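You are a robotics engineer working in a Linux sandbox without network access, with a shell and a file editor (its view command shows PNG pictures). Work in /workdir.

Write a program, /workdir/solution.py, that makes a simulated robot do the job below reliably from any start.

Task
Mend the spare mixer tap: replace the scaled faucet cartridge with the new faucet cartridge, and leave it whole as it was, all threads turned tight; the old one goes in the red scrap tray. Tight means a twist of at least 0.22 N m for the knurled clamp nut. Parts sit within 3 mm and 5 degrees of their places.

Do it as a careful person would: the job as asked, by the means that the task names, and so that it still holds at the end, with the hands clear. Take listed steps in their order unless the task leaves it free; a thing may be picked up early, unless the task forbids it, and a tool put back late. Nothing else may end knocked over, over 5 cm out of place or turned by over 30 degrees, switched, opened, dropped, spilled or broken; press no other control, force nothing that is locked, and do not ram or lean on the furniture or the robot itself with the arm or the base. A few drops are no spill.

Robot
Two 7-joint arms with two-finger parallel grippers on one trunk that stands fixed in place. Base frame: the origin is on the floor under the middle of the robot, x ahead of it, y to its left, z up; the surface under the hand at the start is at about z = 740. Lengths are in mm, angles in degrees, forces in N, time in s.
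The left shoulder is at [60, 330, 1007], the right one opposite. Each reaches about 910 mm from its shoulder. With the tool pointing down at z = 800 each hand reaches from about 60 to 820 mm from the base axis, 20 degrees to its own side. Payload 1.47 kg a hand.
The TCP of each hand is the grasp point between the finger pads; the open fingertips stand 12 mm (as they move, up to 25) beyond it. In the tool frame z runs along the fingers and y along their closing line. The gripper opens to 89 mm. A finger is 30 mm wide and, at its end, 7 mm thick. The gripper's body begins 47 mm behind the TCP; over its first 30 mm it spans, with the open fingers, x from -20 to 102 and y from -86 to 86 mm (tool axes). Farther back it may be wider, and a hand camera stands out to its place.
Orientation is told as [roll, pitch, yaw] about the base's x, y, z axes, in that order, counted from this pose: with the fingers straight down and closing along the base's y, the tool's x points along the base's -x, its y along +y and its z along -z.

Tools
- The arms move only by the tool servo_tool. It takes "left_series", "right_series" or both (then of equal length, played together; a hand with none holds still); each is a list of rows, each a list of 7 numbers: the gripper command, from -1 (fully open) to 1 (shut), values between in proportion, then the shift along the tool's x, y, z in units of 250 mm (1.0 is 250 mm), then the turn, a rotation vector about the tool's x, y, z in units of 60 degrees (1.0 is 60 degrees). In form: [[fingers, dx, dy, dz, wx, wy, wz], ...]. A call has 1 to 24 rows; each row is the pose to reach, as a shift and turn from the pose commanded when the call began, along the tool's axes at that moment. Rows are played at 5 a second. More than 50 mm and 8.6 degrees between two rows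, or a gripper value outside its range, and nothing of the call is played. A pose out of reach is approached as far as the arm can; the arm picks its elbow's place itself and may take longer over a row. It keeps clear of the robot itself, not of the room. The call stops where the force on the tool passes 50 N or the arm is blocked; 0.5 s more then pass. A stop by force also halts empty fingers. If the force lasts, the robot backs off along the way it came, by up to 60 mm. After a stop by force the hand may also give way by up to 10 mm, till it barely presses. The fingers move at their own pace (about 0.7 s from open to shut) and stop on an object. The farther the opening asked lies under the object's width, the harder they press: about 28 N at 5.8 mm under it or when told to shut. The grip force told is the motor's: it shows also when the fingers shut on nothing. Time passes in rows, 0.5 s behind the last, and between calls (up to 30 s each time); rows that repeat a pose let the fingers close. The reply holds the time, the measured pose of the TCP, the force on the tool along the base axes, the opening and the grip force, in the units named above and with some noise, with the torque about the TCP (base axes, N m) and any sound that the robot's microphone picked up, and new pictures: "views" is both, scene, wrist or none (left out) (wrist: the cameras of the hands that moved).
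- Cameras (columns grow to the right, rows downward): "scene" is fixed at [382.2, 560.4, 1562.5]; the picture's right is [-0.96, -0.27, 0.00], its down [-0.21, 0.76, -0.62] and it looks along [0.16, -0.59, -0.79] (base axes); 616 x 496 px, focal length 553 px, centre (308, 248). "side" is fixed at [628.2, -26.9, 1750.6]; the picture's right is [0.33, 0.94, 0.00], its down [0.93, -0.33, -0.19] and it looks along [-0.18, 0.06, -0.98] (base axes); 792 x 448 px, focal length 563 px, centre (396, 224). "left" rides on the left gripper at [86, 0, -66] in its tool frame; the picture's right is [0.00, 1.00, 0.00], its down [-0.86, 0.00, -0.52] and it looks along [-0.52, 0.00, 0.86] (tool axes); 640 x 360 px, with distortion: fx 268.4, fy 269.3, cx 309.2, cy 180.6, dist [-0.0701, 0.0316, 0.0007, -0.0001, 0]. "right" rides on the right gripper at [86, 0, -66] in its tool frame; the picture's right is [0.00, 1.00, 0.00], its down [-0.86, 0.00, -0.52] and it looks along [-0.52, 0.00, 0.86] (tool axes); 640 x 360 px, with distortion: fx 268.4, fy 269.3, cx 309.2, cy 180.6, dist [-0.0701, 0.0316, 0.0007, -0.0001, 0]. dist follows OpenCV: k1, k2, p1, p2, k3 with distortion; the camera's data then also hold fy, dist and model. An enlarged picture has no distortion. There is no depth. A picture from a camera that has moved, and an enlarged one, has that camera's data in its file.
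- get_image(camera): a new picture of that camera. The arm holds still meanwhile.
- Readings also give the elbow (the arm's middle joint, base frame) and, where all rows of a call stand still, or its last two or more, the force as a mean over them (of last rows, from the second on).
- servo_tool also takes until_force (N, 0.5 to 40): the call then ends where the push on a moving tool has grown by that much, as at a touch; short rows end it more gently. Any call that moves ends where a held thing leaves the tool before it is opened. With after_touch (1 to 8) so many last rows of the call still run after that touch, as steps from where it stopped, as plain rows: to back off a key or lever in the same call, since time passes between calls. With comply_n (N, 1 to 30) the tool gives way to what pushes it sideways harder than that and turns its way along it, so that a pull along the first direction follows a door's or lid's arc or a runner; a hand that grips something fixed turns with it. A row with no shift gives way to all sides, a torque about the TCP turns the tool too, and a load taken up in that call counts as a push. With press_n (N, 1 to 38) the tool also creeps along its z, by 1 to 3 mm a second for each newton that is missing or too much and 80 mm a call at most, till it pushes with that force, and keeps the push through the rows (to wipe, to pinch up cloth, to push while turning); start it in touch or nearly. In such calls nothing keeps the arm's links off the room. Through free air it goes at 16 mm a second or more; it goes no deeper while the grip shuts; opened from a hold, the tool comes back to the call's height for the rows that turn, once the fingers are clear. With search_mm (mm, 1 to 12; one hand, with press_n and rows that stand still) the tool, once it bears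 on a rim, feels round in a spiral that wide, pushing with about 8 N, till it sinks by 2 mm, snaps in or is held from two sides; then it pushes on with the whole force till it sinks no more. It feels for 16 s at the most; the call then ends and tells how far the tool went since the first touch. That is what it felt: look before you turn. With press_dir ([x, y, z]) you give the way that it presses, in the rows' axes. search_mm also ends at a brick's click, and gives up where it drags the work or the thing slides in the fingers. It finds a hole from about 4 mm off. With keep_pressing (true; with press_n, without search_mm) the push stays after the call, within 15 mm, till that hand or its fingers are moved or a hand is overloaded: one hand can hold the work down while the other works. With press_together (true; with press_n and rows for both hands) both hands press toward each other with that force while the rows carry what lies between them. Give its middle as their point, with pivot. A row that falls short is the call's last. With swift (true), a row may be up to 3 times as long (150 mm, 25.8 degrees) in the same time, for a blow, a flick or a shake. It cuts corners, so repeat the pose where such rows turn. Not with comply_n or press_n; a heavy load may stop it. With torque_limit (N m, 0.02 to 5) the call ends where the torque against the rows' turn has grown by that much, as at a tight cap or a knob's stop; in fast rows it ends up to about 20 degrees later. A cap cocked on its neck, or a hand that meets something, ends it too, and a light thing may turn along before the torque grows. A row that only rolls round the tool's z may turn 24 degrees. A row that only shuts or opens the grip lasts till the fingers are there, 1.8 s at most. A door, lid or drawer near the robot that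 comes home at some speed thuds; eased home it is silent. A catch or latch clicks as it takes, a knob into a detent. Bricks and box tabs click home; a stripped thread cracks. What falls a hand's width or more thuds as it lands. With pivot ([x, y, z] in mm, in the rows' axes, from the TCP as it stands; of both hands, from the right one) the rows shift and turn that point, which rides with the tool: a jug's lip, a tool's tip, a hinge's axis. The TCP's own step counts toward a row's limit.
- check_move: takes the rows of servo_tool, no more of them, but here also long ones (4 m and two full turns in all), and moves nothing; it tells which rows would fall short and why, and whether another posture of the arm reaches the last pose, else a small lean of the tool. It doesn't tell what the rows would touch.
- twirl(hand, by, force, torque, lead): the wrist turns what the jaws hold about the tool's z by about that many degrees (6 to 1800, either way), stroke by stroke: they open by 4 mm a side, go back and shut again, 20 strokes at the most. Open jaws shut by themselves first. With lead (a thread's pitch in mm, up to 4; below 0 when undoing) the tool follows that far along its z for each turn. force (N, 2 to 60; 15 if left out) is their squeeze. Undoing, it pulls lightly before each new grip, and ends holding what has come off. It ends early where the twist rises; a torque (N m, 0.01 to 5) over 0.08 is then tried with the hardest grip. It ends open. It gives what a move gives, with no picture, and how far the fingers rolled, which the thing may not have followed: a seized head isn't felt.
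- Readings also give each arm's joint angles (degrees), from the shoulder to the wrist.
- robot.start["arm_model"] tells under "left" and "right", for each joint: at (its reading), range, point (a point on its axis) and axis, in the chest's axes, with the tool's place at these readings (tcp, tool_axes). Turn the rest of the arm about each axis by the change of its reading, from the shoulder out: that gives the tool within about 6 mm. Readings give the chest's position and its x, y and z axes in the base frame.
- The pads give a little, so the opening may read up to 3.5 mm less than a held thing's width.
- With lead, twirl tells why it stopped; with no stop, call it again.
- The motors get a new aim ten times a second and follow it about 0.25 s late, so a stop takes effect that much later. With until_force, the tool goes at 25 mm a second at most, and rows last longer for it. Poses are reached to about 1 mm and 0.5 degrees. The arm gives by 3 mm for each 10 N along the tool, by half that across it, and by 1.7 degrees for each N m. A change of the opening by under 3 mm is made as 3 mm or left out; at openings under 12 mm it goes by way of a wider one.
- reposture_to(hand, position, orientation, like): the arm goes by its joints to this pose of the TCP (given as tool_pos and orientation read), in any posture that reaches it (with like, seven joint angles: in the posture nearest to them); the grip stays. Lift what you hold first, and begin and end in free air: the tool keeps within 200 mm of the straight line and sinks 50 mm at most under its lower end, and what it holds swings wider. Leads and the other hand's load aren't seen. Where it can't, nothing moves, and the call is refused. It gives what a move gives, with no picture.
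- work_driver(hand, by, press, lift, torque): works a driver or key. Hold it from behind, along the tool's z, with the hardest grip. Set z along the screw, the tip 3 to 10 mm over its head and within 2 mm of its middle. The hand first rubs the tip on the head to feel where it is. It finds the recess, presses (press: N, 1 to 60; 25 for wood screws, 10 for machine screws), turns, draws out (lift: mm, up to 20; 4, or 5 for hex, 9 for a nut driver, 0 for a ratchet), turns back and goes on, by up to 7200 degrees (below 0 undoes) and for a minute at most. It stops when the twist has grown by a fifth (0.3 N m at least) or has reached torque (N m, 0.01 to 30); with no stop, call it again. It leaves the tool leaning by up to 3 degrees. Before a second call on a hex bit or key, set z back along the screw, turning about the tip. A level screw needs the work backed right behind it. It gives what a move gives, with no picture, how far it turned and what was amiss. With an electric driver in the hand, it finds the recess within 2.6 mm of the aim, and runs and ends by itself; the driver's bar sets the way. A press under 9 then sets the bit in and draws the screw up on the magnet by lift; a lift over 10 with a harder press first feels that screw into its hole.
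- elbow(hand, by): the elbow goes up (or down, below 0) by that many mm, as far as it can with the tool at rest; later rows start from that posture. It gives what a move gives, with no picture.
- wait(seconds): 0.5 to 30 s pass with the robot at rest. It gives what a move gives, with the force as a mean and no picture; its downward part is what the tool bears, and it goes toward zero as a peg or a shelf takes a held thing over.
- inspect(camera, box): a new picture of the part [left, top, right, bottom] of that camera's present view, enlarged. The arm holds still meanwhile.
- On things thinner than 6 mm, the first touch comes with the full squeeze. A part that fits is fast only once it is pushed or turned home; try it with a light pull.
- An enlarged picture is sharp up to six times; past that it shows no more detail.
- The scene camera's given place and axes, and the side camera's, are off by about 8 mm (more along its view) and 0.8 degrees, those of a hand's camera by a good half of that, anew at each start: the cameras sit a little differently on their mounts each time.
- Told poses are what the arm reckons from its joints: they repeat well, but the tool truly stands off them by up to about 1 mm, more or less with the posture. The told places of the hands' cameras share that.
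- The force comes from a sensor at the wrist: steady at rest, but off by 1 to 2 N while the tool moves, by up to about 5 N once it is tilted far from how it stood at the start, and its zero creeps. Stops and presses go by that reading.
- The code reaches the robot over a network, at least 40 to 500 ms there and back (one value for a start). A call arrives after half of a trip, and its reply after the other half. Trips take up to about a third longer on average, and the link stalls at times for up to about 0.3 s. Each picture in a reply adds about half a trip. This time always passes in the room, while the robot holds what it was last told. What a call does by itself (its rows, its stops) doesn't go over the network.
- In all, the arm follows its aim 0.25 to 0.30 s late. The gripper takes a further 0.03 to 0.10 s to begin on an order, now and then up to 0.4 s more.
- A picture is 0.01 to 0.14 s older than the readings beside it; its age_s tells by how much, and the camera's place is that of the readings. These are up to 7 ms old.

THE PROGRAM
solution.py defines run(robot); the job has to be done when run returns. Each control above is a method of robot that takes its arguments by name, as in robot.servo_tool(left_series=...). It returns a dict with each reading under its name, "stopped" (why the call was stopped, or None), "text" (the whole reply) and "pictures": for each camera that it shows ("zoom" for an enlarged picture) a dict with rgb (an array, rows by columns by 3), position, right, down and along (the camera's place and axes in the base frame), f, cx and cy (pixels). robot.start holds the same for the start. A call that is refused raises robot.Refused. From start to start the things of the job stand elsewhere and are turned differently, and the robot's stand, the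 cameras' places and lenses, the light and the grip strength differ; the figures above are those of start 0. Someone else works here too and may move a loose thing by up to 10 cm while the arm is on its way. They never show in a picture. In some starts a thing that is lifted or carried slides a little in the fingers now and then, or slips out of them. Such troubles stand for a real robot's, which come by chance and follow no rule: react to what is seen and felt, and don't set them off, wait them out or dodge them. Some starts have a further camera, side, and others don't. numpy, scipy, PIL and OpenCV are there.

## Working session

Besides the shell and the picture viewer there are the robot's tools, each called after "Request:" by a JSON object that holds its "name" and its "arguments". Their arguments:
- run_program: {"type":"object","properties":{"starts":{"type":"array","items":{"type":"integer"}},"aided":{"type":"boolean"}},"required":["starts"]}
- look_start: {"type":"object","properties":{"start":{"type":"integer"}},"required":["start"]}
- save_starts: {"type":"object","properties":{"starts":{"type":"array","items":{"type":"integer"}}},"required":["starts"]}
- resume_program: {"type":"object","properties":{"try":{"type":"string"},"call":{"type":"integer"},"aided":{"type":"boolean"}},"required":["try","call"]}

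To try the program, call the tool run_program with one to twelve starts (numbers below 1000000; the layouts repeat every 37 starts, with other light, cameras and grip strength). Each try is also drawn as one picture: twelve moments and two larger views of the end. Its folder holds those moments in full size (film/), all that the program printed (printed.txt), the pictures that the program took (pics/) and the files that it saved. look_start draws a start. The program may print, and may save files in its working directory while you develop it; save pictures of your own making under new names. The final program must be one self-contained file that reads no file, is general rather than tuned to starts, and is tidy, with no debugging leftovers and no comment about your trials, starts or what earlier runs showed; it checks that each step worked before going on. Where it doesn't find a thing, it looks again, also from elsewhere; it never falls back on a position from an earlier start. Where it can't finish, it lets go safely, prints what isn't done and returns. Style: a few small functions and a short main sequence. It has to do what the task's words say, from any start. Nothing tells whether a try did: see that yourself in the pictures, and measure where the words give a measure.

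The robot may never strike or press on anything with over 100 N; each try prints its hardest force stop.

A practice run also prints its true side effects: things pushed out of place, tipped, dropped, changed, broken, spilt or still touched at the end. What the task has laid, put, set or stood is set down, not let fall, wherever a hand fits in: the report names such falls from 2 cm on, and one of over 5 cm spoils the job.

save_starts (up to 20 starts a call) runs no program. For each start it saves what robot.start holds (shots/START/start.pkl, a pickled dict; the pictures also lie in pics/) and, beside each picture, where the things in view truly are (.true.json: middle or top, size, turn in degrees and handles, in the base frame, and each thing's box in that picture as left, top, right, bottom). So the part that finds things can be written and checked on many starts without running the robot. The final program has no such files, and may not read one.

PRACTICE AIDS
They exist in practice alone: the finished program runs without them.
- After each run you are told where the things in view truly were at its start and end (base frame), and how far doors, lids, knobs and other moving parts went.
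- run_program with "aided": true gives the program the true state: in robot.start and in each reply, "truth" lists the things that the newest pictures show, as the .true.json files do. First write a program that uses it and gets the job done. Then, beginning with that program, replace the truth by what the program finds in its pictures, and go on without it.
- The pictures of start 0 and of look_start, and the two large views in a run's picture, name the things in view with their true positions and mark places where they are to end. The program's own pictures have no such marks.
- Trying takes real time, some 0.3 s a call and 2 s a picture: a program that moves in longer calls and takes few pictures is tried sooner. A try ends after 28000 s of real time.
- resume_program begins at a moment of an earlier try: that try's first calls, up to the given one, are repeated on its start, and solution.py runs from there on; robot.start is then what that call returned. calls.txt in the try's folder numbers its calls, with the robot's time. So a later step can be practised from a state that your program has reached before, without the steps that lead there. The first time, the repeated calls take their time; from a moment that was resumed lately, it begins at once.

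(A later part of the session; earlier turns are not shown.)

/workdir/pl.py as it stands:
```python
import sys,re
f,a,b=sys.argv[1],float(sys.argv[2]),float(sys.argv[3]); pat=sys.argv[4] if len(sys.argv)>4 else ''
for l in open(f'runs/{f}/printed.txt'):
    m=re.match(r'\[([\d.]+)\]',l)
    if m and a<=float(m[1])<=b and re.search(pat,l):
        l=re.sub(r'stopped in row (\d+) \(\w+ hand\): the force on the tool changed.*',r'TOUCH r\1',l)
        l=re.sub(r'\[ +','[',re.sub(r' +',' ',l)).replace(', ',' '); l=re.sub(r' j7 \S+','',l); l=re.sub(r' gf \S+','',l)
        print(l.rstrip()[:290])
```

```bash
cd /workdir
cat montage.py; ls runs/008_start2/; python3 pl.py 008_start1 395 460 | cut -c1-260 | head -12;  python3 pl.py 008_start10 0 900 "left the tool|MOVED" | cut -c1-300
```

```text
import sys
from PIL import Image, ImageDraw
def montage(files, out, cols=3, w=None, label=True):
    ims=[Image.open(f).convert('RGB') for f in files]
    if w: ims=[i.resize((w,int(i.height*w/i.width)),Image.LANCZOS) for i in ims]
    W=max(i.width for i in ims); H=max(i.height for i in ims)
    rows=(len(ims)+cols-1)//cols
    M=Image.new('RGB',(W*cols,H*rows))
    d=ImageDraw.Draw(M)
    for k,i in enumerate(ims):
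        M.paste(i,((k%cols)*W,(k//cols)*H))
        if label: d.text(((k%cols)*W+3,(k//cols)*H+3),files[k][-40:],fill=(255,255,0))
    M.save(out)
if __name__=='__main__':
    out=sys.argv[1]; cols=int(sys.argv[2]); w=int(sys.argv[3])
    montage(sys.argv[4:],out,cols,w or None)
calls.txt
film
film.png
log.json
p000_cal.png
p001_cal_z.png
p002_cal.png
p003_cal_z.png
p004_cal.png
p005_cal_z.png
p006_cal.png
p007_cal_z.png
p008_lever_on.png
p009_lever_on_z.png
p010_lever_up.png
p011_lever_up_z.png
p012_dome_on.png
p013_dome_on_z.png
p014_dome_on.png
p015_dome_on_z.png
p016_dome_up.png
p017_dome_up_z.png
p018_nut_on.png
p019_nut_on_z.png
p020_nut_up.png
p021_nut_up_z.png
p022_old_on.png
p023_old_on_z.png
p024_old_on.png
p025_old_on_z.png
p026_old_up.png
p027_old_up_z.png
p028_old_mat.png
p029_old_mat_z.png
p030_old_mat.png
p031_old_mat_z.png
p032_old_near.png
p033_old_at.png
p034_old_held.png
p035_old_held_z.png
p036_placed.png
p037_new_mat.png
p038_new_mat_z.png
p039_new_mat.png
p040_new_mat_z.png
p041_new_near.png
p042_new_at.png
p043_new_held.png
p044_new_held_z.png
p045_new_over.png
p046_new_over_z.png
p047_new_over.png
p048_new_over_z.png
p049_new_in.png
p050_new_in_z.png
p051_nut_mat.png
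p052_nut_mat_z.png
p053_nut_near.png
p054_nut_at.png
p055_nut_held.png
p056_nut_held_z.png
p057_nut_over.png
p058_nut_over_z.png
p059_nut_in.png
p060_nut_in_z.png
p061_dome_mat.png
p062_dome_mat_z.png
p063_dome_near.png
p064_dome_at.png
p065_dome_held.png
p066_dome_held_z.png
p067_dome_over.png
p068_dome_over_z.png
p069_dome_in.png
p070_dome_in_z.png
p071_lever_mat.png
p072_lever_mat_z.png
p073_lever_near.png
p074_lever_at.png
p075_lever_held.png
p076_lever_held_z.png
p077_lever_over.png
p078_lever_over_z.png
p079_lever_in.png
p080_lever_in_z.png
pics
printed.txt
solution.py
[395.4] jaws r [431.8 -45.6 776.8] [0.1 -19.3 1.0] F[-0.4 -0.1 0.9] M[0.02 -0.05 0.01] gap 34.9
[398.0] carry r [487.4 -101. 924.7] [0.0 -6.4 -1.0] F[-0.8 -0.5 0.5] M[0.06 -0.12 0.01] gap 0.0 | lever [41.7 76.6 159. ] yaw 97 tilt 166 stopped in row 6 (right hand): the held thing left the tool; the commanded pose is now the measured one
[400.1] tofetch r [497.4 -20.3 850.5] [0.1 0.1 -0.1] F[-0.6 -0.4 1. ] M[0.05 -0.1 0. ] gap 88.9 MOVED lever ([465.0 -24.0 762.0] 96.0 166) -> ([465.0 -21.0 760.0] 96.0 177)
[162.3] carry l [639.6 135. 908.4] [-0.2 0.0 0.1] F[0. -0.2 -0.1] M[0.02 0.01 -0.01] gap 0.0 | nut [9.5 61.5 152.2] yaw 88 tilt 0 stopped in row 5 (left hand): the held thing left the tool; the commanded pose is now the measured one
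[166.0] near l [629.8 195.8 817.4] [0.0 -0.1 0.0] F[0.1 -0.2 -0.1] M[0.03 0.03 0. ] gap 80.9 MOVED nut ([630.0 196.0 756.0] 88.0 0) -> ([709.0 184.0 756.0] 89.0 0)
[168.1] down l [629.1 195.8 771.6] [0.0 -0.1 0.0] F[0. 0. -0.1] M[0. 0.01 0. ] gap 80.9 MOVED nut ([709.0 184.0 756.0] 89.0 0) -> ([724.0 181.0 756.0] 89.0 0)
```

```bash
cd /workdir && R=runs/008_start2; python3 montage.py tmp/m.png 3 640 $R/p000_cal.png $R/p002_cal.png $R/p006_cal.png $R/p012_dome_on.png $R/p018_nut_on.png $R/p022_old_on.png $R/p037_new_mat.png $R/p041_new_near.png $R/p047_new_over.png $R/p051_nut_mat.png $R/p061_dome_mat.png $R/p071_lever_mat.png
```

```text
(no output)
```

View /workdir/tmp/m.png

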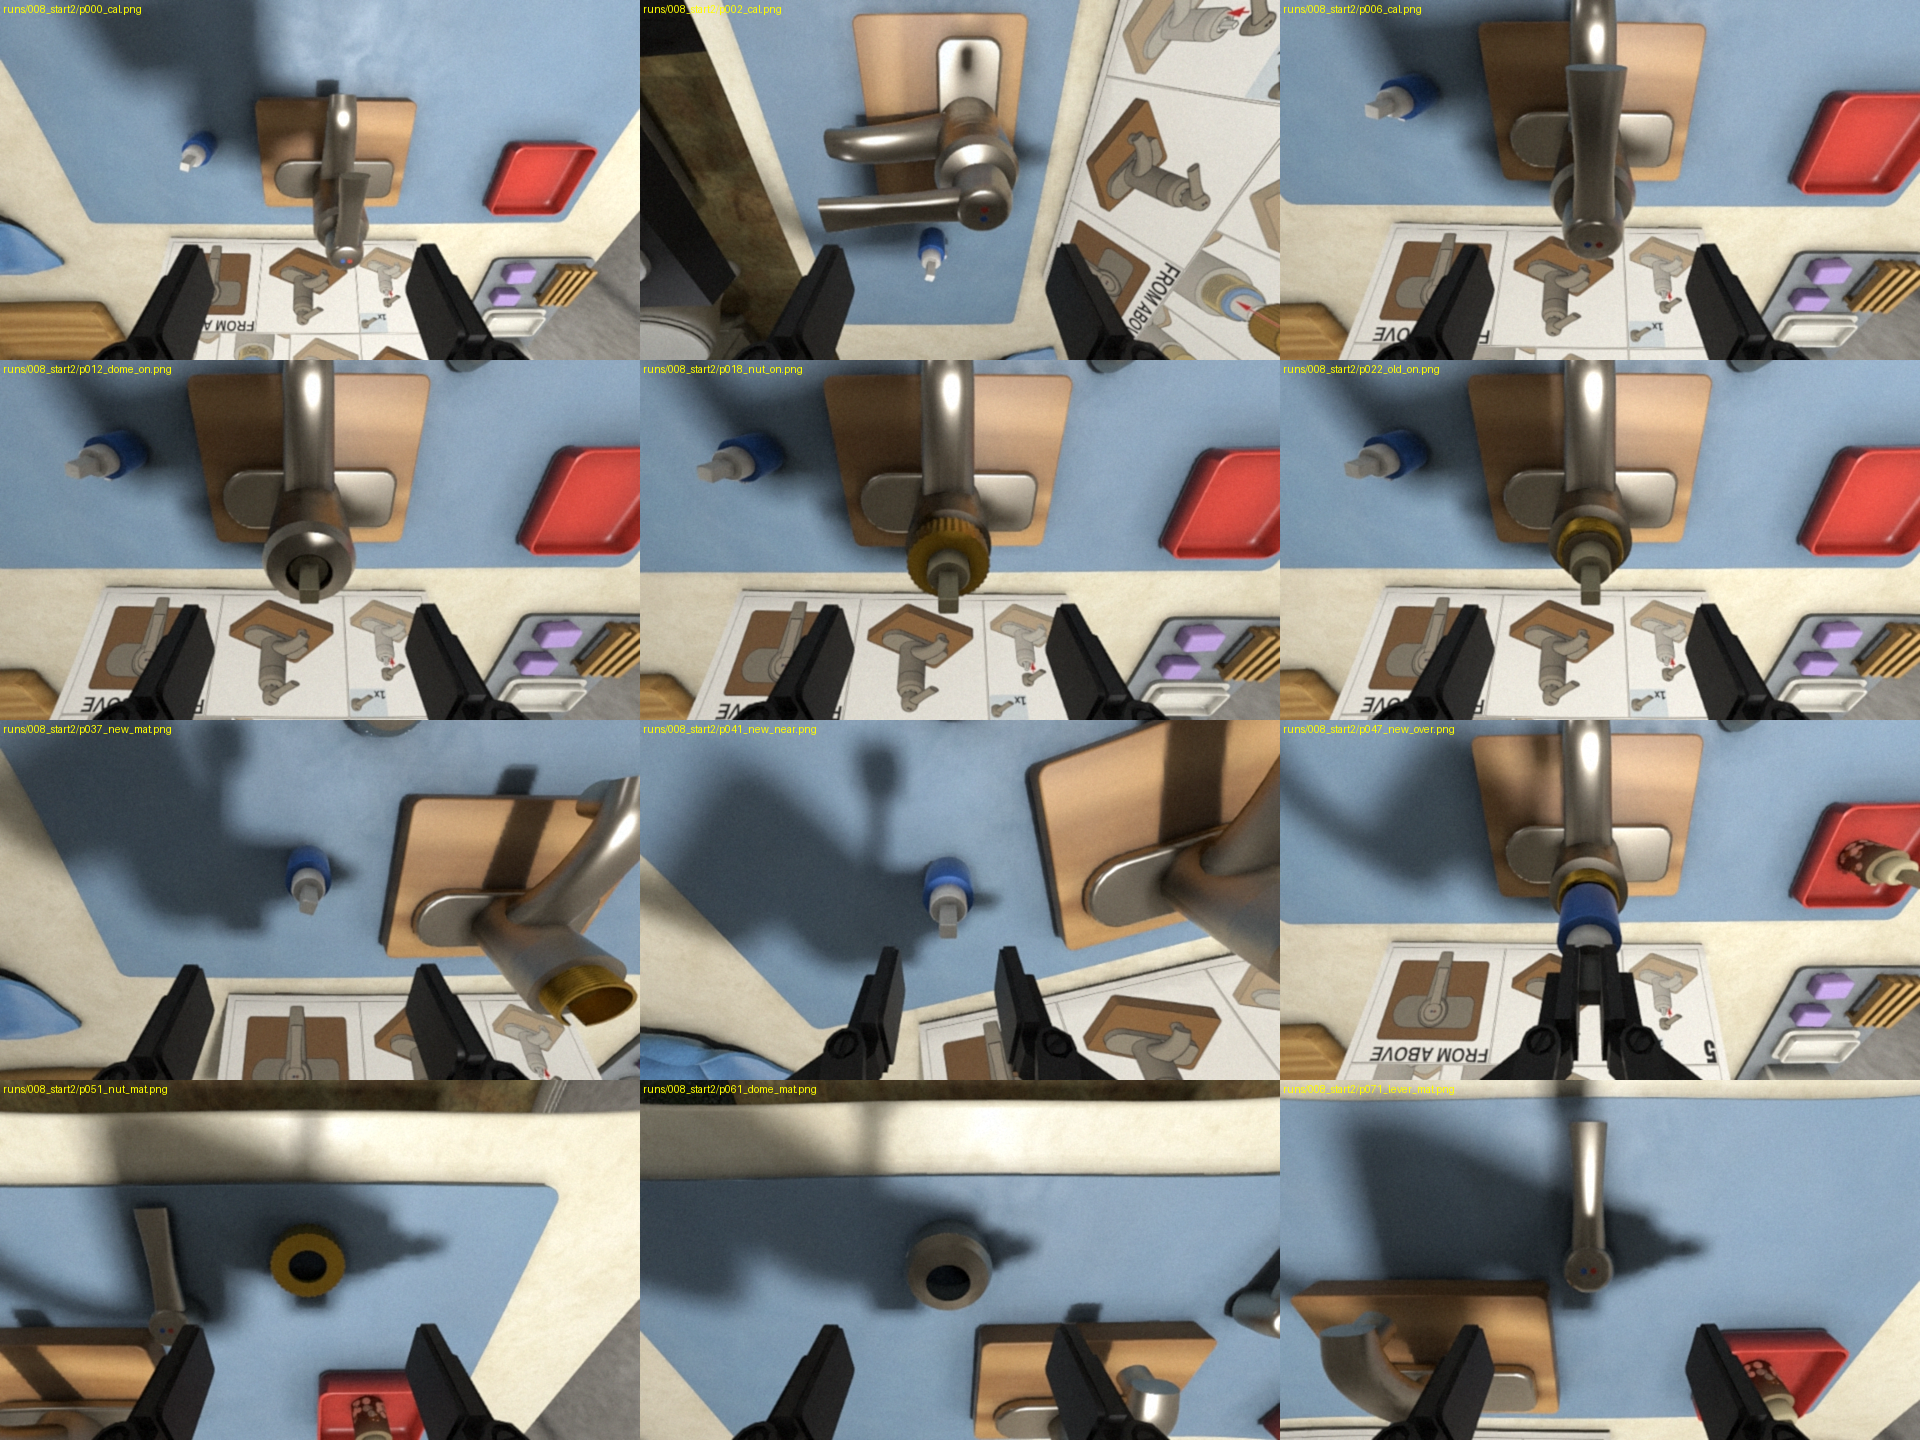

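```bash
cd /workdir && python3 montage.py tmp/m.png 6 320 $(ls runs/00[78]_*/p*_dome_mat_z.png | head -12) $(ls runs/00[78]_*/p*_lever_mat_z.png | head -12) && python3 -c "
from PIL import Image; print(Image.open('tmp/m.png').size)"
```

```text
(1920, 716)
```

View /workdir/tmp/m.png

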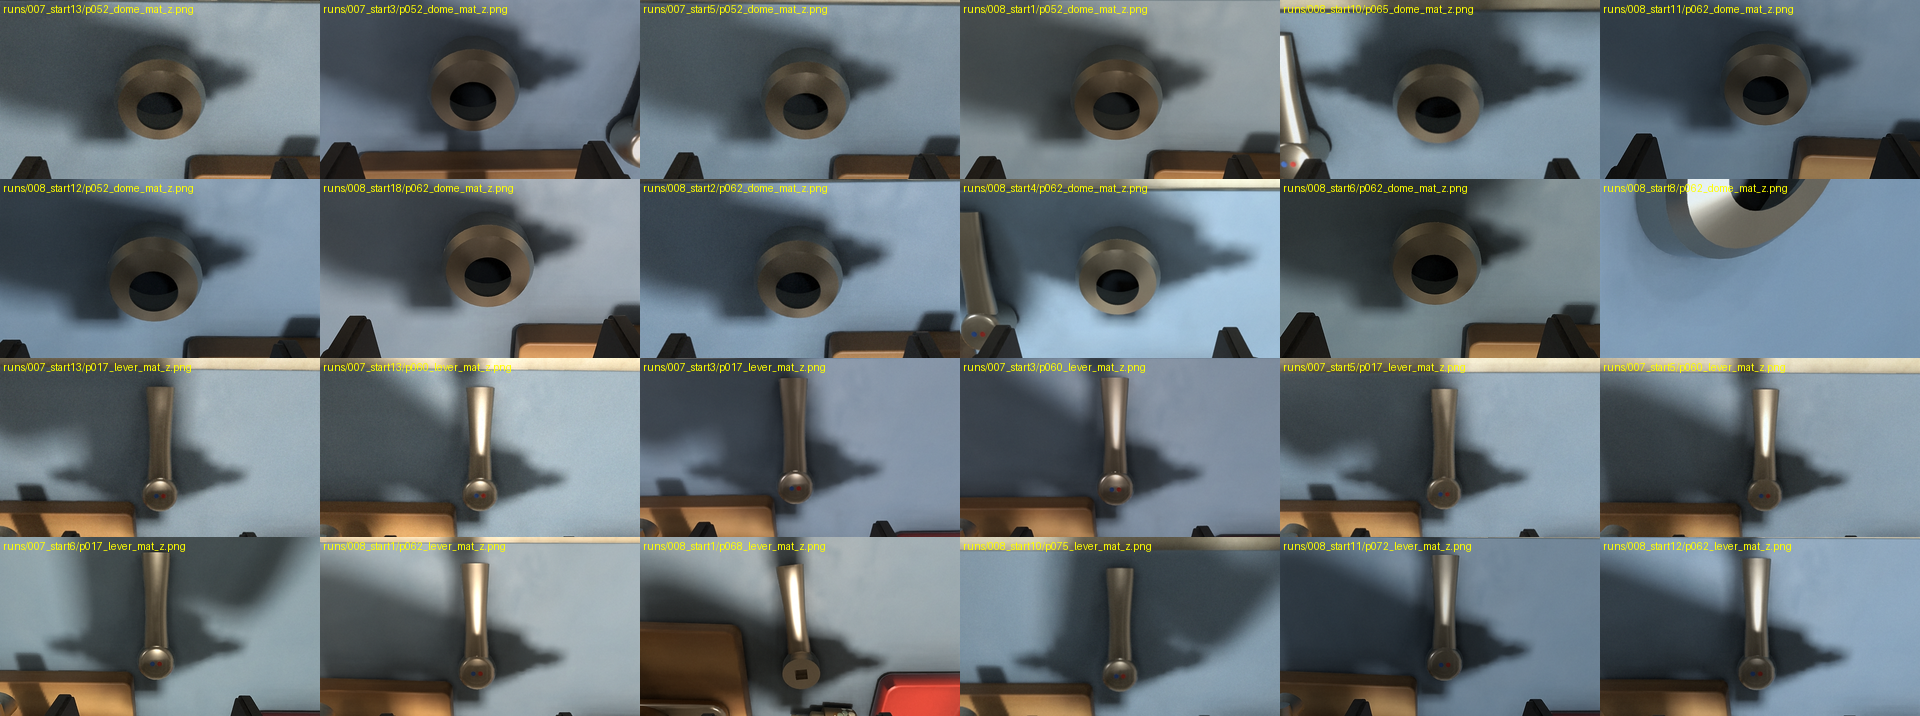

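```bash
cd /workdir && cat > tmp/slides.py <<'E'
import re,glob,numpy as np
for f in sorted(glob.glob('runs/00[78]_*/printed.txt')):
    prev=None
    for l in open(f):
        m=re.match(r'\[([\d.]+)\] (\w+) (\w) \[([^\]]*)\].*gap (\S+).*\| (\w+) \[([^\]]*)\] yaw (\S+) tilt (\S+)',l)
        if not m: prev=None; continue
        t,tag,side,pos,gap,n,o,yaw,tilt=m.groups(); o=np.array(o.split(),float)
        cur=(n,o,float(yaw),float(tilt),tag,t,pos)
        if prev and prev[0]==n and tag not in('jaws','press','screw','undo','tighten','touch','pull','relax') and prev[4] not in ('jaws',) and (np.abs(o-prev[1]).max()>2.2 ):
            print(f.split('/')[1],n,prev[4],prev[5],'->',tag,t,prev[1],o,'yaw',prev[2],yaw,'tilt',prev[3],tilt,'gap',gap, 'pos',pos)
        prev=cur
E
python3 tmp/slides.py | cut -c1-220
```

```text
007_start13 nut roll 220.2 -> go 221.1 [-0.3  0.7  8.5] [-0.1  1.   5.2] yaw 150.0 150 tilt 0.0 0 gap 59.7 pos  707.9 -121.   870.2
007_start3 nut roll 241.9 -> go 242.8 [-1.  -1.9  9.5] [-0.5 -2.5  7.1] yaw 90.0 90 tilt 0.0 0 gap 59.5 pos  657.5 -166.5  872.1
007_start5 nut go 98.9 -> carry 101.6 [ 0.1  0.4 16.6] [ 0.1  0.1 22.2] yaw 30.0 30 tilt 0.0 0 gap 47.2 pos  438.1 -119.2  783.2
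007_start6 new go 203.8 -> go 207.0 [ -1.5   3.5 154.8] [-131.2  182.7   76.6] yaw 162.0 162 tilt 0.0 0 gap 0.0 pos  492.1 -199.8  860.6
008_start1 nut go 91.6 -> carry 95.5 [ 0.5  0.6 16. ] [ 0.3 -0.3 22.8] yaw 30.0 30 tilt 0.0 0 gap 47.2 pos 387.3  55.3 784.8
008_start14 dome go 50.8 -> carry 54.9 [1.6 0.6 8. ] [ 3.3 -0.1 10.9] yaw -90.0 -90 tilt 0.0 2 gap 54.0 pos  493.3 -189.8  784.9
008_start14 old pop 128.1 -> carry 131.1 [-0.7 -0.3 52.3] [-28.9 -81.4  50.5] yaw -90.0 -94 tilt 1.0 58 gap 0.0 pos 624.1  28.6 937.1
008_start18 dome go 44.6 -> carry 48.3 [-0.2  0.6  6.9] [-0.6  1.2 19.2] yaw -90.0 -90 tilt 0.0 1 gap 54.0 pos  492.3 -289.2  784.2
008_start2 old pop 117.7 -> carry 121.8 [-1.8  0.6 40.9] [-2.3  0.4 45. ] yaw -90.0 -90 tilt 0.0 0 gap 9.9 pos 578.6  49.6 838. 
008_start4 nut roll 202.6 -> go 203.4 [-0.6 -0.2 12.5] [-0.  -0.4 15.8] yaw 90.0 90 tilt 0.0 0 gap 59.8 pos 657.9 -69.7 882.8
008_start8 nut roll 196.5 -> go 197.3 [ 2.4  0.3 17.9] [ 0.1  0.1 18.3] yaw 91.0 91 tilt 0.0 0 gap 60.0 pos 608.1 -20.  885.3
008_start9 nut roll 217.6 -> go 218.6 [ 0.3 -0.3 14. ] [ 0.2 -0.1 16.3] yaw 89.0 90 tilt 0.0 0 gap 60.0 pos  608.1 -169.9  883.3
```

```bash
cd /workdir && python3 - <<'E'
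import pickle,numpy as np
s=pickle.load(open('shots/0/start.pkl','rb'))
print(s.keys())
am=s['arm_model']
for k in am:
    print(k, type(am[k]))
import pprint; pprint.pprint(am['right'],width=200,compact=True)
print([ (j['range']) for j in am['left']['joints']] if 'joints' in am['left'] else '')
E
grep -h "joint 1 at its end" runs/008_start1/calls.txt runs/008_start1/printed.txt | head -2 | cut -c1-600; head -c 1200 runs/008_start1/calls.txt
```

```text
dict_keys(['stopped', 'text', 'time', 'left_tool_pos', 'left_orientation', 'left_force', 'left_moment', 'left_finger_gap', 'left_gripper_force', 'left_joint angles', 'left_elbow', 'right_tool_pos', 'right_orientation', 'right_force', 'right_moment', 'right_finger_gap', 'right_gripper_force', 'right_joint angles', 'right_elbow', 'chest position', 'chest axes', 'pictures', 'arm_model'])
left <class 'dict'>
right <class 'dict'>
{'at': [61.44, -22.73, -21.92, 107.09, -8.27, 94.05, -139.44],
 'axis': [[0.0, 0.0, 1.0], [-0.8783, 0.4781, 0.0], [-0.1847, -0.3394, 0.9223], [-0.6503, 0.7459, 0.1442], [0.7587, 0.6476, 0.0716], [-0.6493, 0.7606, 0.0007], [0.0003, 0.0012, -1.0]],
 'point': [[60.0, -330.0, 0.0], [60.0, -330.0, 0.0], [5.9, -429.4, 270.2], [44.6, -399.4, 289.1], [307.5, -189.7, 390.1], [307.5, -189.7, 390.1], [365.3, -140.2, 293.1]],
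 'range': [[-175.0, 175.0], [-116.0, 118.0], [-175.0, 175.0], [-3.0, 181.0], [-175.0, 175.0], [-95.0, 178.0], [-175.0, 175.0]],
 'slides': [False, False, False, False, False, False, False],
 'tcp': [365.4, -140.0, 143.3],
 'tool_axes': [[-1.0, 0.0013, -0.0003], [0.0013, 1.0, 0.0012], [0.0003, 0.0012, -1.0]]}

[111.0] carry r [566.2  56.8 899.8] [-0.1, 0.0, -0.1] F[-0.4 -0.3 -0.1] M[ 0.03 -0.07  0.  ] gap 10.1 gf 28.1 j7 -111.7 | old [-0.8  0.3 40.8] yaw -90 tilt 0 right hand out of reach, approached as far as the arm can: row 8 (row 8: joint 1 at its end (1 is at the shoulder); short by 31.0 mm and 0.0 degrees)
[112.1] touch r [566.8  57.9 896. ] [-0.1, 0.0, 0.0] F[-0.4  0.   0. ] M[-0.01 -0.07  0.  ] gap 10.1 gf 27.6 j7 -111.6 | old [-1.2  0.2 40. ] yaw -90 tilt 0 right hand out of reach, approached as far as the arm can: row 2 (row 2: joint 1 at its end (1 is at the shoulder); short by 4.0 mm and 0.0 degrees)
1 3.1 s servo_tool
2 4.8 s servo_tool
3 4.9 s get_image
4 5.3 s inspect
5 7.1 s servo_tool
6 8.6 s servo_tool
7 8.7 s get_image
8 9.2 s inspect
9 10.3 s servo_tool
10 11.8 s servo_tool
11 12.0 s get_image
12 12.4 s inspect
13 13.5 s servo_tool
14 15.8 s servo_tool
15 16.0 s get_image
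16 16.4 s inspect
17 17.9 s servo_tool
18 19.2 s servo_tool
19 19.4 s get_image
20 19.8 s inspect
21 22.4 s servo_tool
22 22.6 s get_image
23 23.0 s inspect
24 26.3 s servo_tool
25 28.1 s servo_tool
26 29.9 s servo_tool
27 31.2 s servo_tool
28 33.5 s servo_tool
29 33.7 s get_image
30 34.0 s inspect
31 35.6 s servo_tool
32 37.4 s servo_tool
33 37.6 s get_image
34 38.0 s inspect
35 39.3 s servo_tool
36 41.0 s servo_tool
37 41.2 s get_image
38 41.6 s inspect
39 44.5 s servo_tool
40 46.2 s servo_tool
41 47.3 s servo_tool
42 50.0 s servo_tool
43 50.2 s get_image
44 50.6 s inspect
45 52.1 s servo_tool
46 55.4 s servo_tool
47 57.1 s servo_tool
48 60.5 s servo_tool
49 61.6 s servo_tool
50 64.8 s servo_tool
51 66.5 s servo_tool
52 69.7 s servo_tool
53 70.8 s servo_tool
54 74.1 s servo_tool
55 76.1 s servo_tool
56 79.4 s servo_tool
57 80.5 s servo_tool
58 83.8 s servo_tool
59 85.4 s servo_tool
60 88.7 s servo_to
```

```bash
cd /workdir && python3 montage.py tmp/m.png 5 384 $(for s in $(seq 0 19); do echo shots/$s/pics/000_scene.png; done) && python3 - <<'E'
import json,pickle,numpy as np
for n in range(20):
    T={}
    for c in ('scene','left','right'):
        for t in json.load(open(f'shots/{n}/pics/000_{c}.true.json'))['things']: T[t['name']]=t
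    s=pickle.load(open(f'shots/{n}/start.pkl','rb'))
    d=np.array(T['faucet dome']['centre']); nw=T.get('new faucet cartridge')
    print(n,d[:2],np.array(nw['centre'][:2])-d[:2] if nw else None,nw['yaw'] if nw else '', 'scene',np.round(s['pictures']['scene']['position']),round(s['pictures']['scene']['f']),'side' in s['pictures'], s['right_tool_pos'], round(s['pictures']['right']['f']))
E
```

```text
0 [558. -20.] [-108. -216.] 171.0 scene [ 382.  560. 1562.] 553 True [365.3, -139.8, 1150.3] 268
1 [ 558. -170.] [  18. -212.] 80.0 scene [ 278.  504. 1428.] 531 True [360.3, -290.5, 1138.3] 268
2 [ 608. -120.] [ -40. -170.] -109.0 scene [ 350. -512. 1638.] 681 True [385.6, -255.3, 1120.5] 268
3 [ 658. -170.] [-117. -222.] 2.0 scene [ 466. -848. 1430.] 614 True [328.1, -211.9, 1173.8] 268
4 [658. -70.] [ -82. -173.] 130.0 scene [ 503.  621. 1464.] 531 True [399.9, -232.9, 1106.2] 268
5 [ 608. -120.] [  14. -203.] 134.0 scene [ 484.  416. 1602.] 548 True [322.2, -222.5, 1140.3] 268
6 [658.  30.] [  56. -193.] 117.0 scene [ 390.  707. 1439.] 543 True [376.4, -106.1, 1071.9] 268
7 [ 608. -120.] [-111. -209.] -36.0 scene [   30. -1089.  2080.] 681 True [409.6, -215.7, 1081.7] 268
8 [608. -20.] [ -88. -176.] 6.0 scene [ 218.  683. 1344.] 550 True [345.3, -184.3, 1151.6] 268
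9 [ 608. -170.] [ -27. -153.] 101.0 scene [ 718.  440. 1555.] 550 True [373.2, -274.4, 1114.8] 268
10 [658.  30.] [-120. -176.] 1.0 scene [ 294. -340. 1615.] 650 True [373.8, -116.7, 1092.8] 268
11 [ 608. -170.] [ -71. -209.] 18.0 scene [ 452. -621. 1636.] 567 True [378.3, -267.7, 1091.6] 268
12 [ 558. -170.] [  47. -175.] 24.0 scene [ 374. -733. 1414.] 639 True [379.9, -264.5, 1115.9] 268
13 [ 708. -120.] [   2. -151.] -151.0 scene [ 440. -616. 1529.] 681 True [325.4, -219.9, 1147.7] 268
14 [658. -70.] [  -5. -153.] 9.0 scene [ 222.  534. 1460.] 585 True [348.3, -179.3, 1098.8] 268
15 [558. -70.] [ -98. -257.] 3.0 scene [ 401.  522. 1573.] 560 True [391.5, -246.3, 1100.8] 268
16 [ 608. -120.] [  32. -221.] 52.0 scene [ 277. -678. 1429.] 650 True [373.1, -274.3, 1127.3] 268
17 [608.  30.] [  60. -150.] 22.0 scene [ 417. -514. 1484.] 681 True [364.1, -143.1, 1157.1] 268
18 [ 658. -170.] [  70. -167.] -179.0 scene [  47. -889. 1621.] 681 True [303.8, -248.5, 1159.5] 268
19 [658.  30.] [ -56. -206.] -140.0 scene [ 206. -639. 1822.] 681 True [375.8, -111.2, 1136.3] 268
```

View /workdir/tmp/m.png

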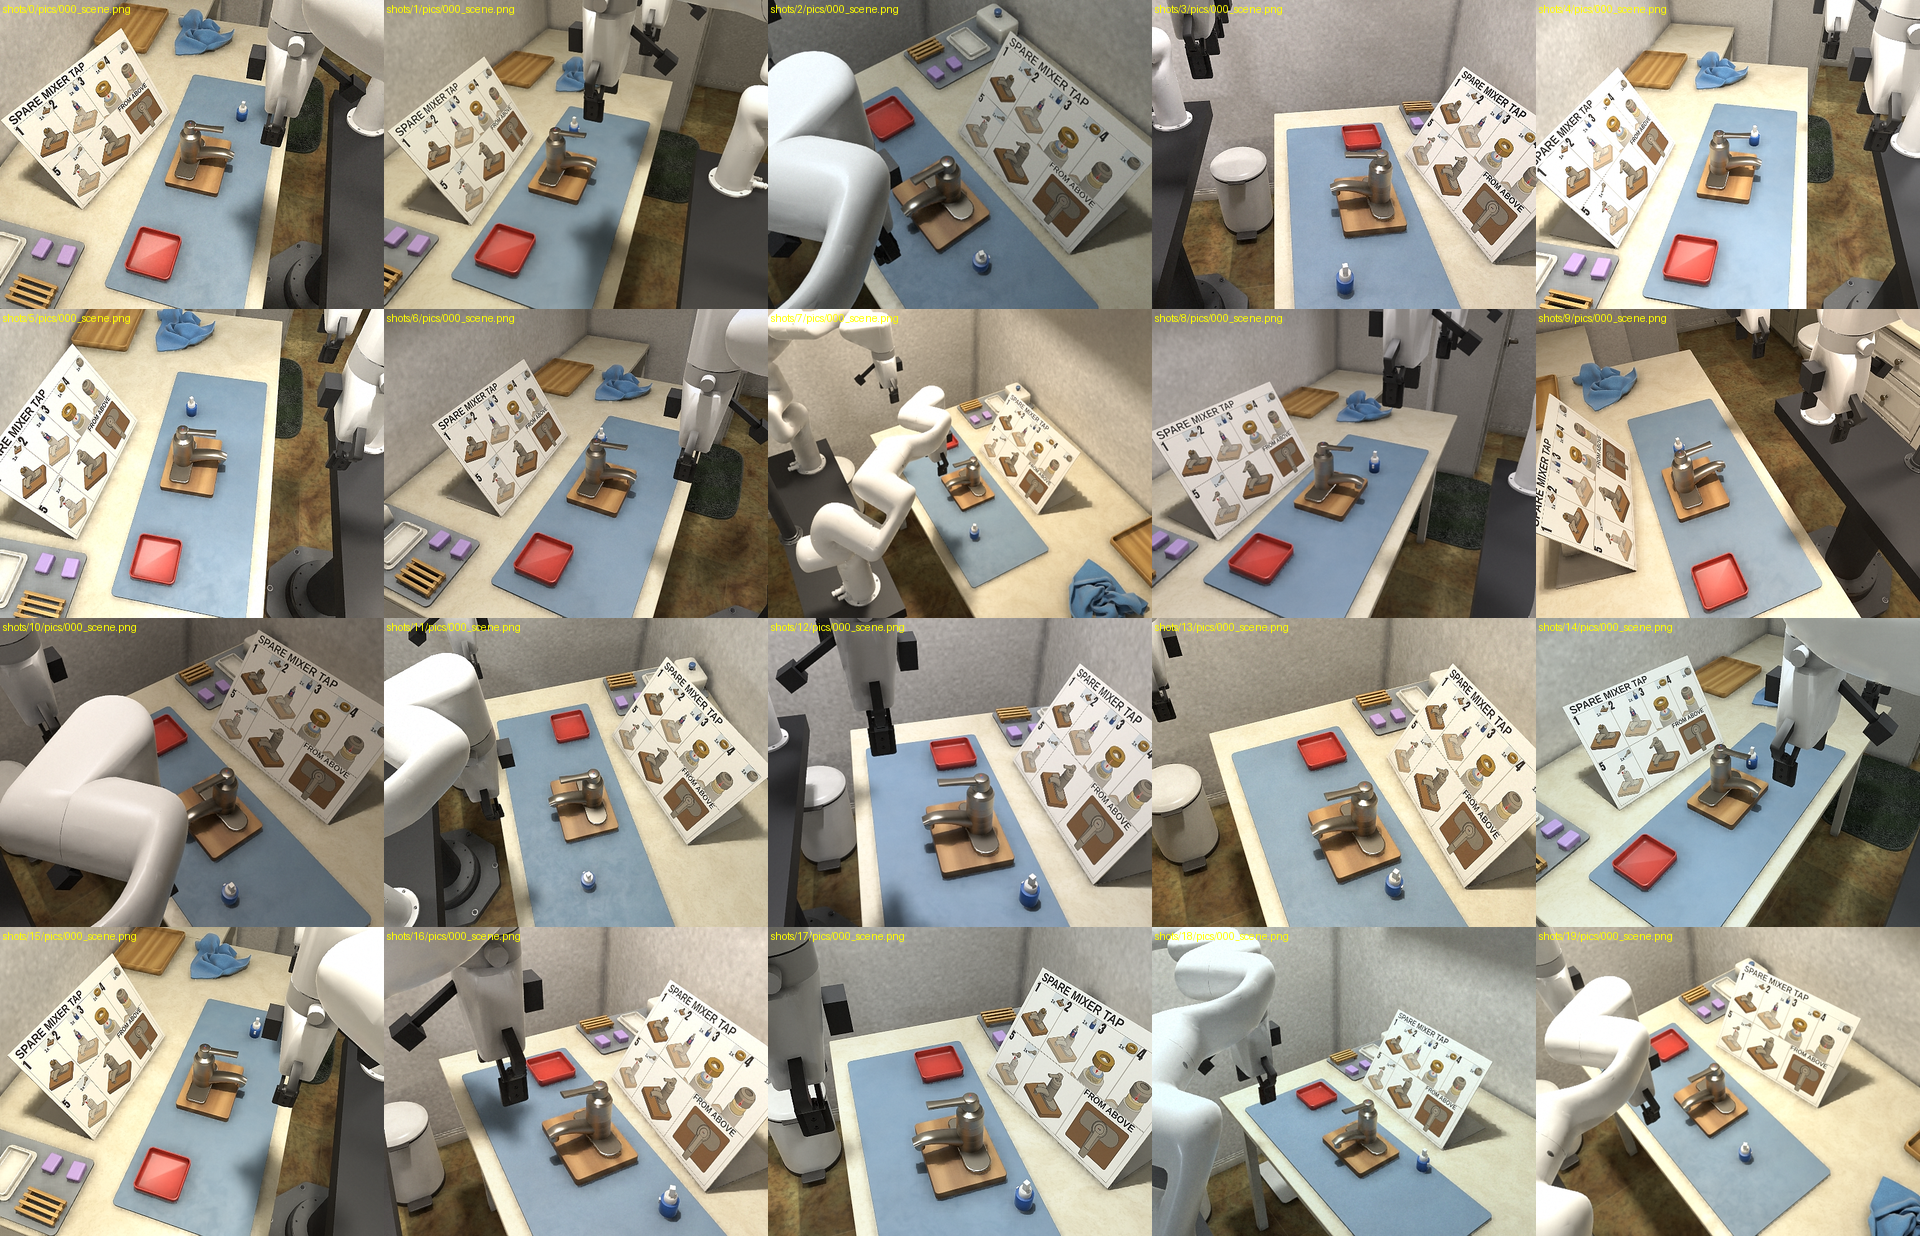

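```bash
cd /workdir && python3 montage.py tmp/m.png 4 480 $(for s in 0 1 3 6 7 10 13 14 17 18; do echo shots/$s/pics/000_right.png shots/$s/pics/000_left.png; done)
```

```text
(no output)
```

View /workdir/tmp/m.png

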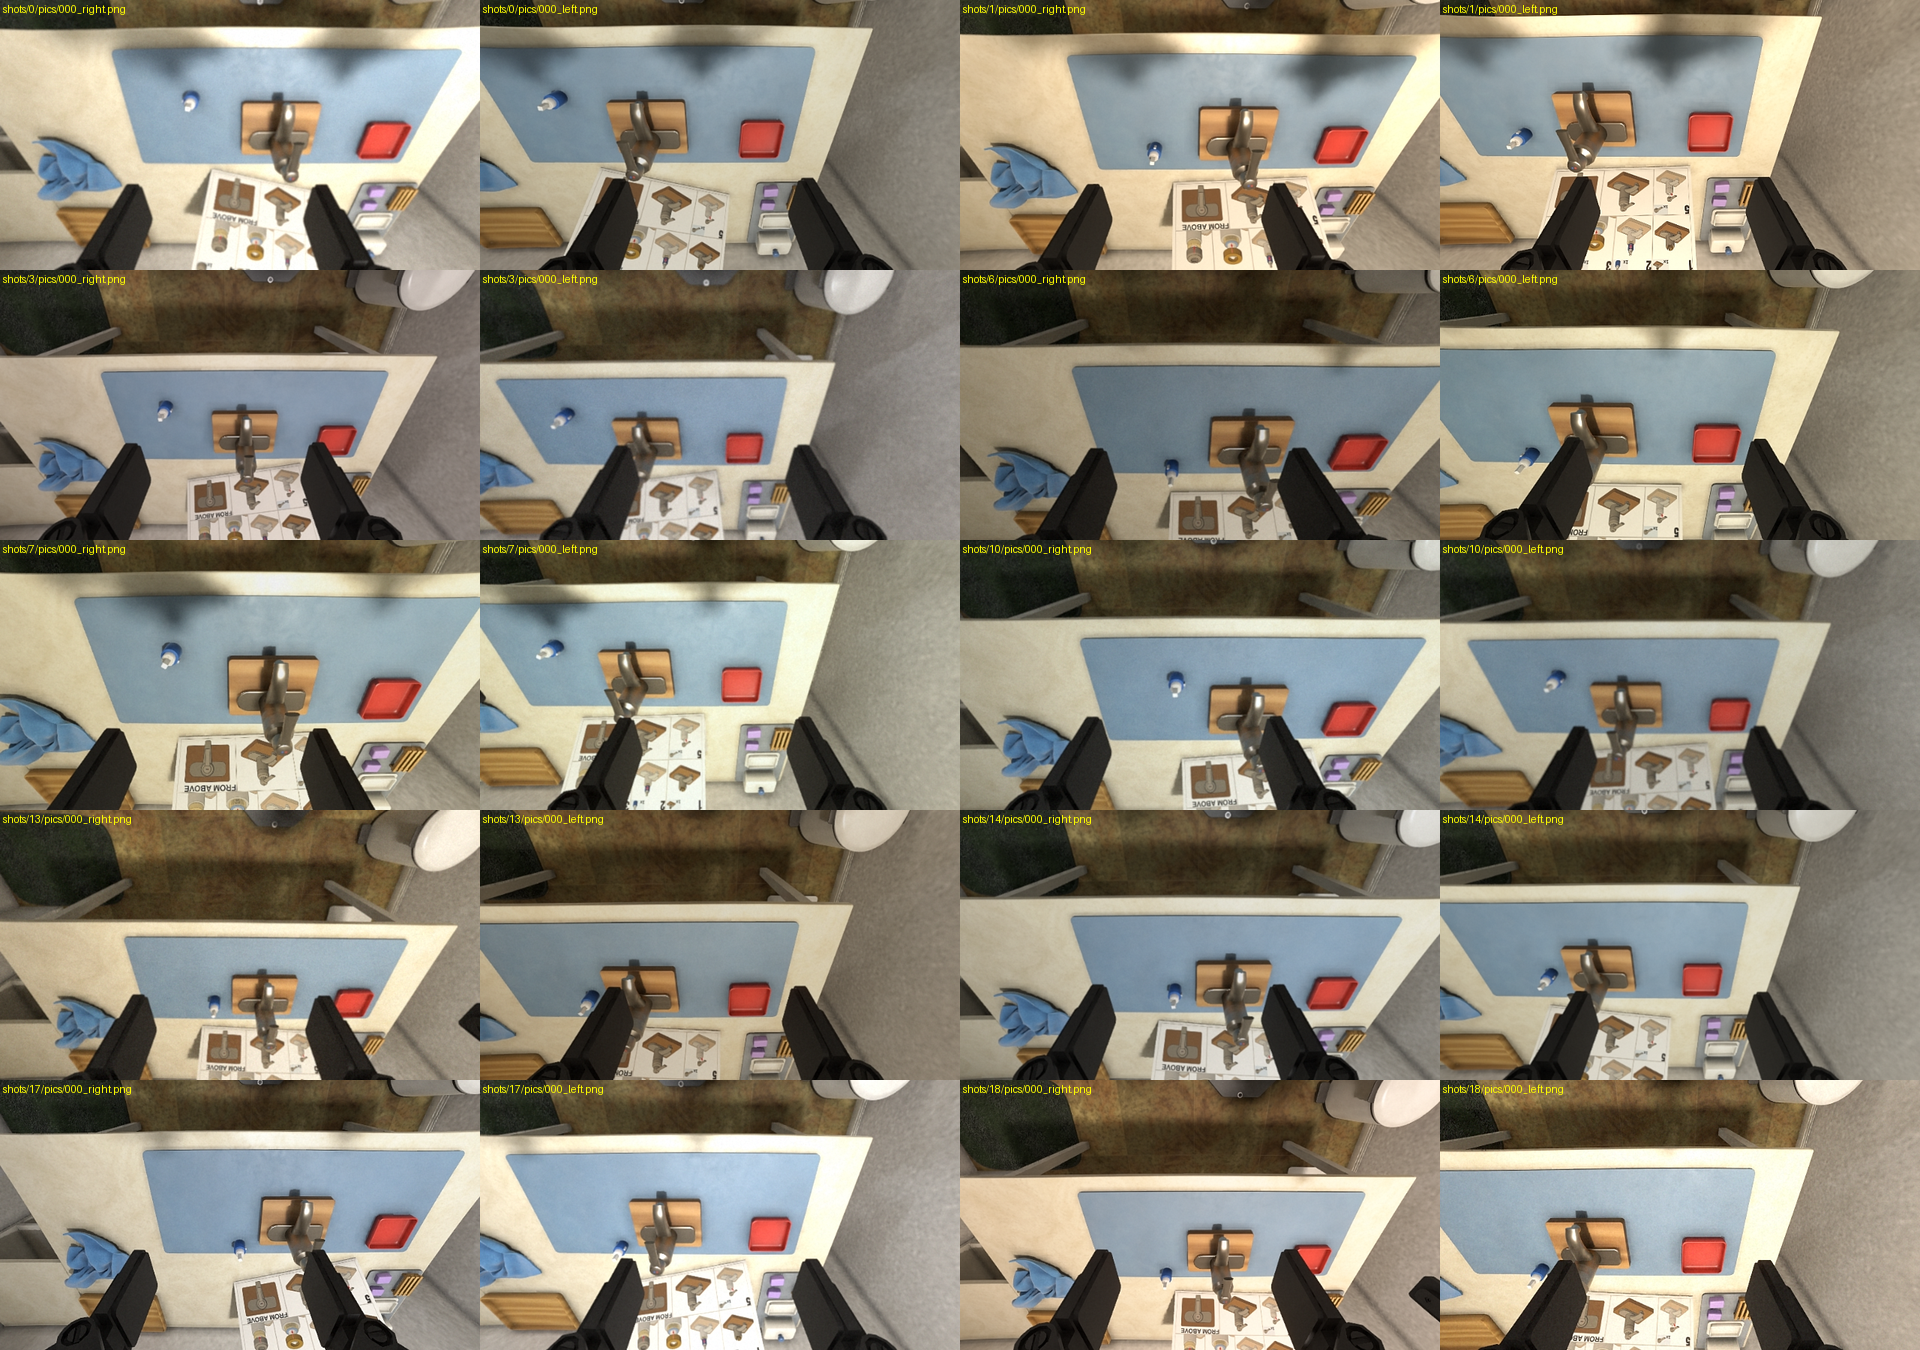

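```bash
cd /workdir && python3 - <<'E'
import glob
from PIL import Image
fs=sorted(glob.glob('runs/008_*/p*_new_mat_z.png'))[:16]+sorted(glob.glob('runs/008_*/p*_old_mat_z.png'))[:4]+sorted(glob.glob('runs/008_start7/p*_old_mat_z.png'))[:2]+sorted(glob.glob('runs/008_*/p*_nut_mat_z.png'))[:2]
M=Image.new('RGB',(320*6,320*4))
for k,f in enumerate(fs):
    i=Image.open(f); w,h=i.size; i=i.crop((w//2-h//2,0,w//2+h//2,h)).resize((320,320),Image.LANCZOS); M.paste(i,((k%6)*320,(k//6)*320))
M.save('tmp/m.png'); print(Image.open(fs[0]).size)
E
python3 pl.py 007_start6 195 208 | cut -c1-250; python3 -c "import mujoco" ; python3 -c "import cv2,scipy;print(cv2.__version__,scipy.__version__)"
```

```text
(640, 358)
[195.4] go r [710. -164.9 1019.6] [0.0 0.0 0.1] F[-0.1 0.1 -0.5] M[-0.01 -0.01 -0.01] gap 88.9 right hand out of reach approached as far as the arm can: row 13 (row 13: the arm is stretched; short by 5.0 mm and 0.0 degrees)
[200.3] go r [710.3 -164.7 900.4] [0.0 0.0 -44.9] F[-0.1 0.4 -0.3] M[-0.06 0.02 -0.01] gap 39.5
[201.9] jaws r [710.7 -164.6 900.2] [0.0 0.0 -44.9] F[0. 0.5 0. ] M[-0.07 0. 0. ] gap 0.0
[203.8] go r [710.7 -164.6 938.8] [0.0 0.1 -44.9] F[-0.1 0.4 -0.3] M[-0.06 0. 0. ] gap 0.0 | new [-1.5 3.5 154.8] yaw 162 tilt 0
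[207.0] go r [492.1 -199.8 860.6] [0.0 0.0 -44.9] F[-0.2 0.4 -0.1] M[-0.06 -0.02 0. ] gap 0.0 | new [-131.2 182.7 76.6] yaw 162 tilt 0
4.12.0 1.16.1
```

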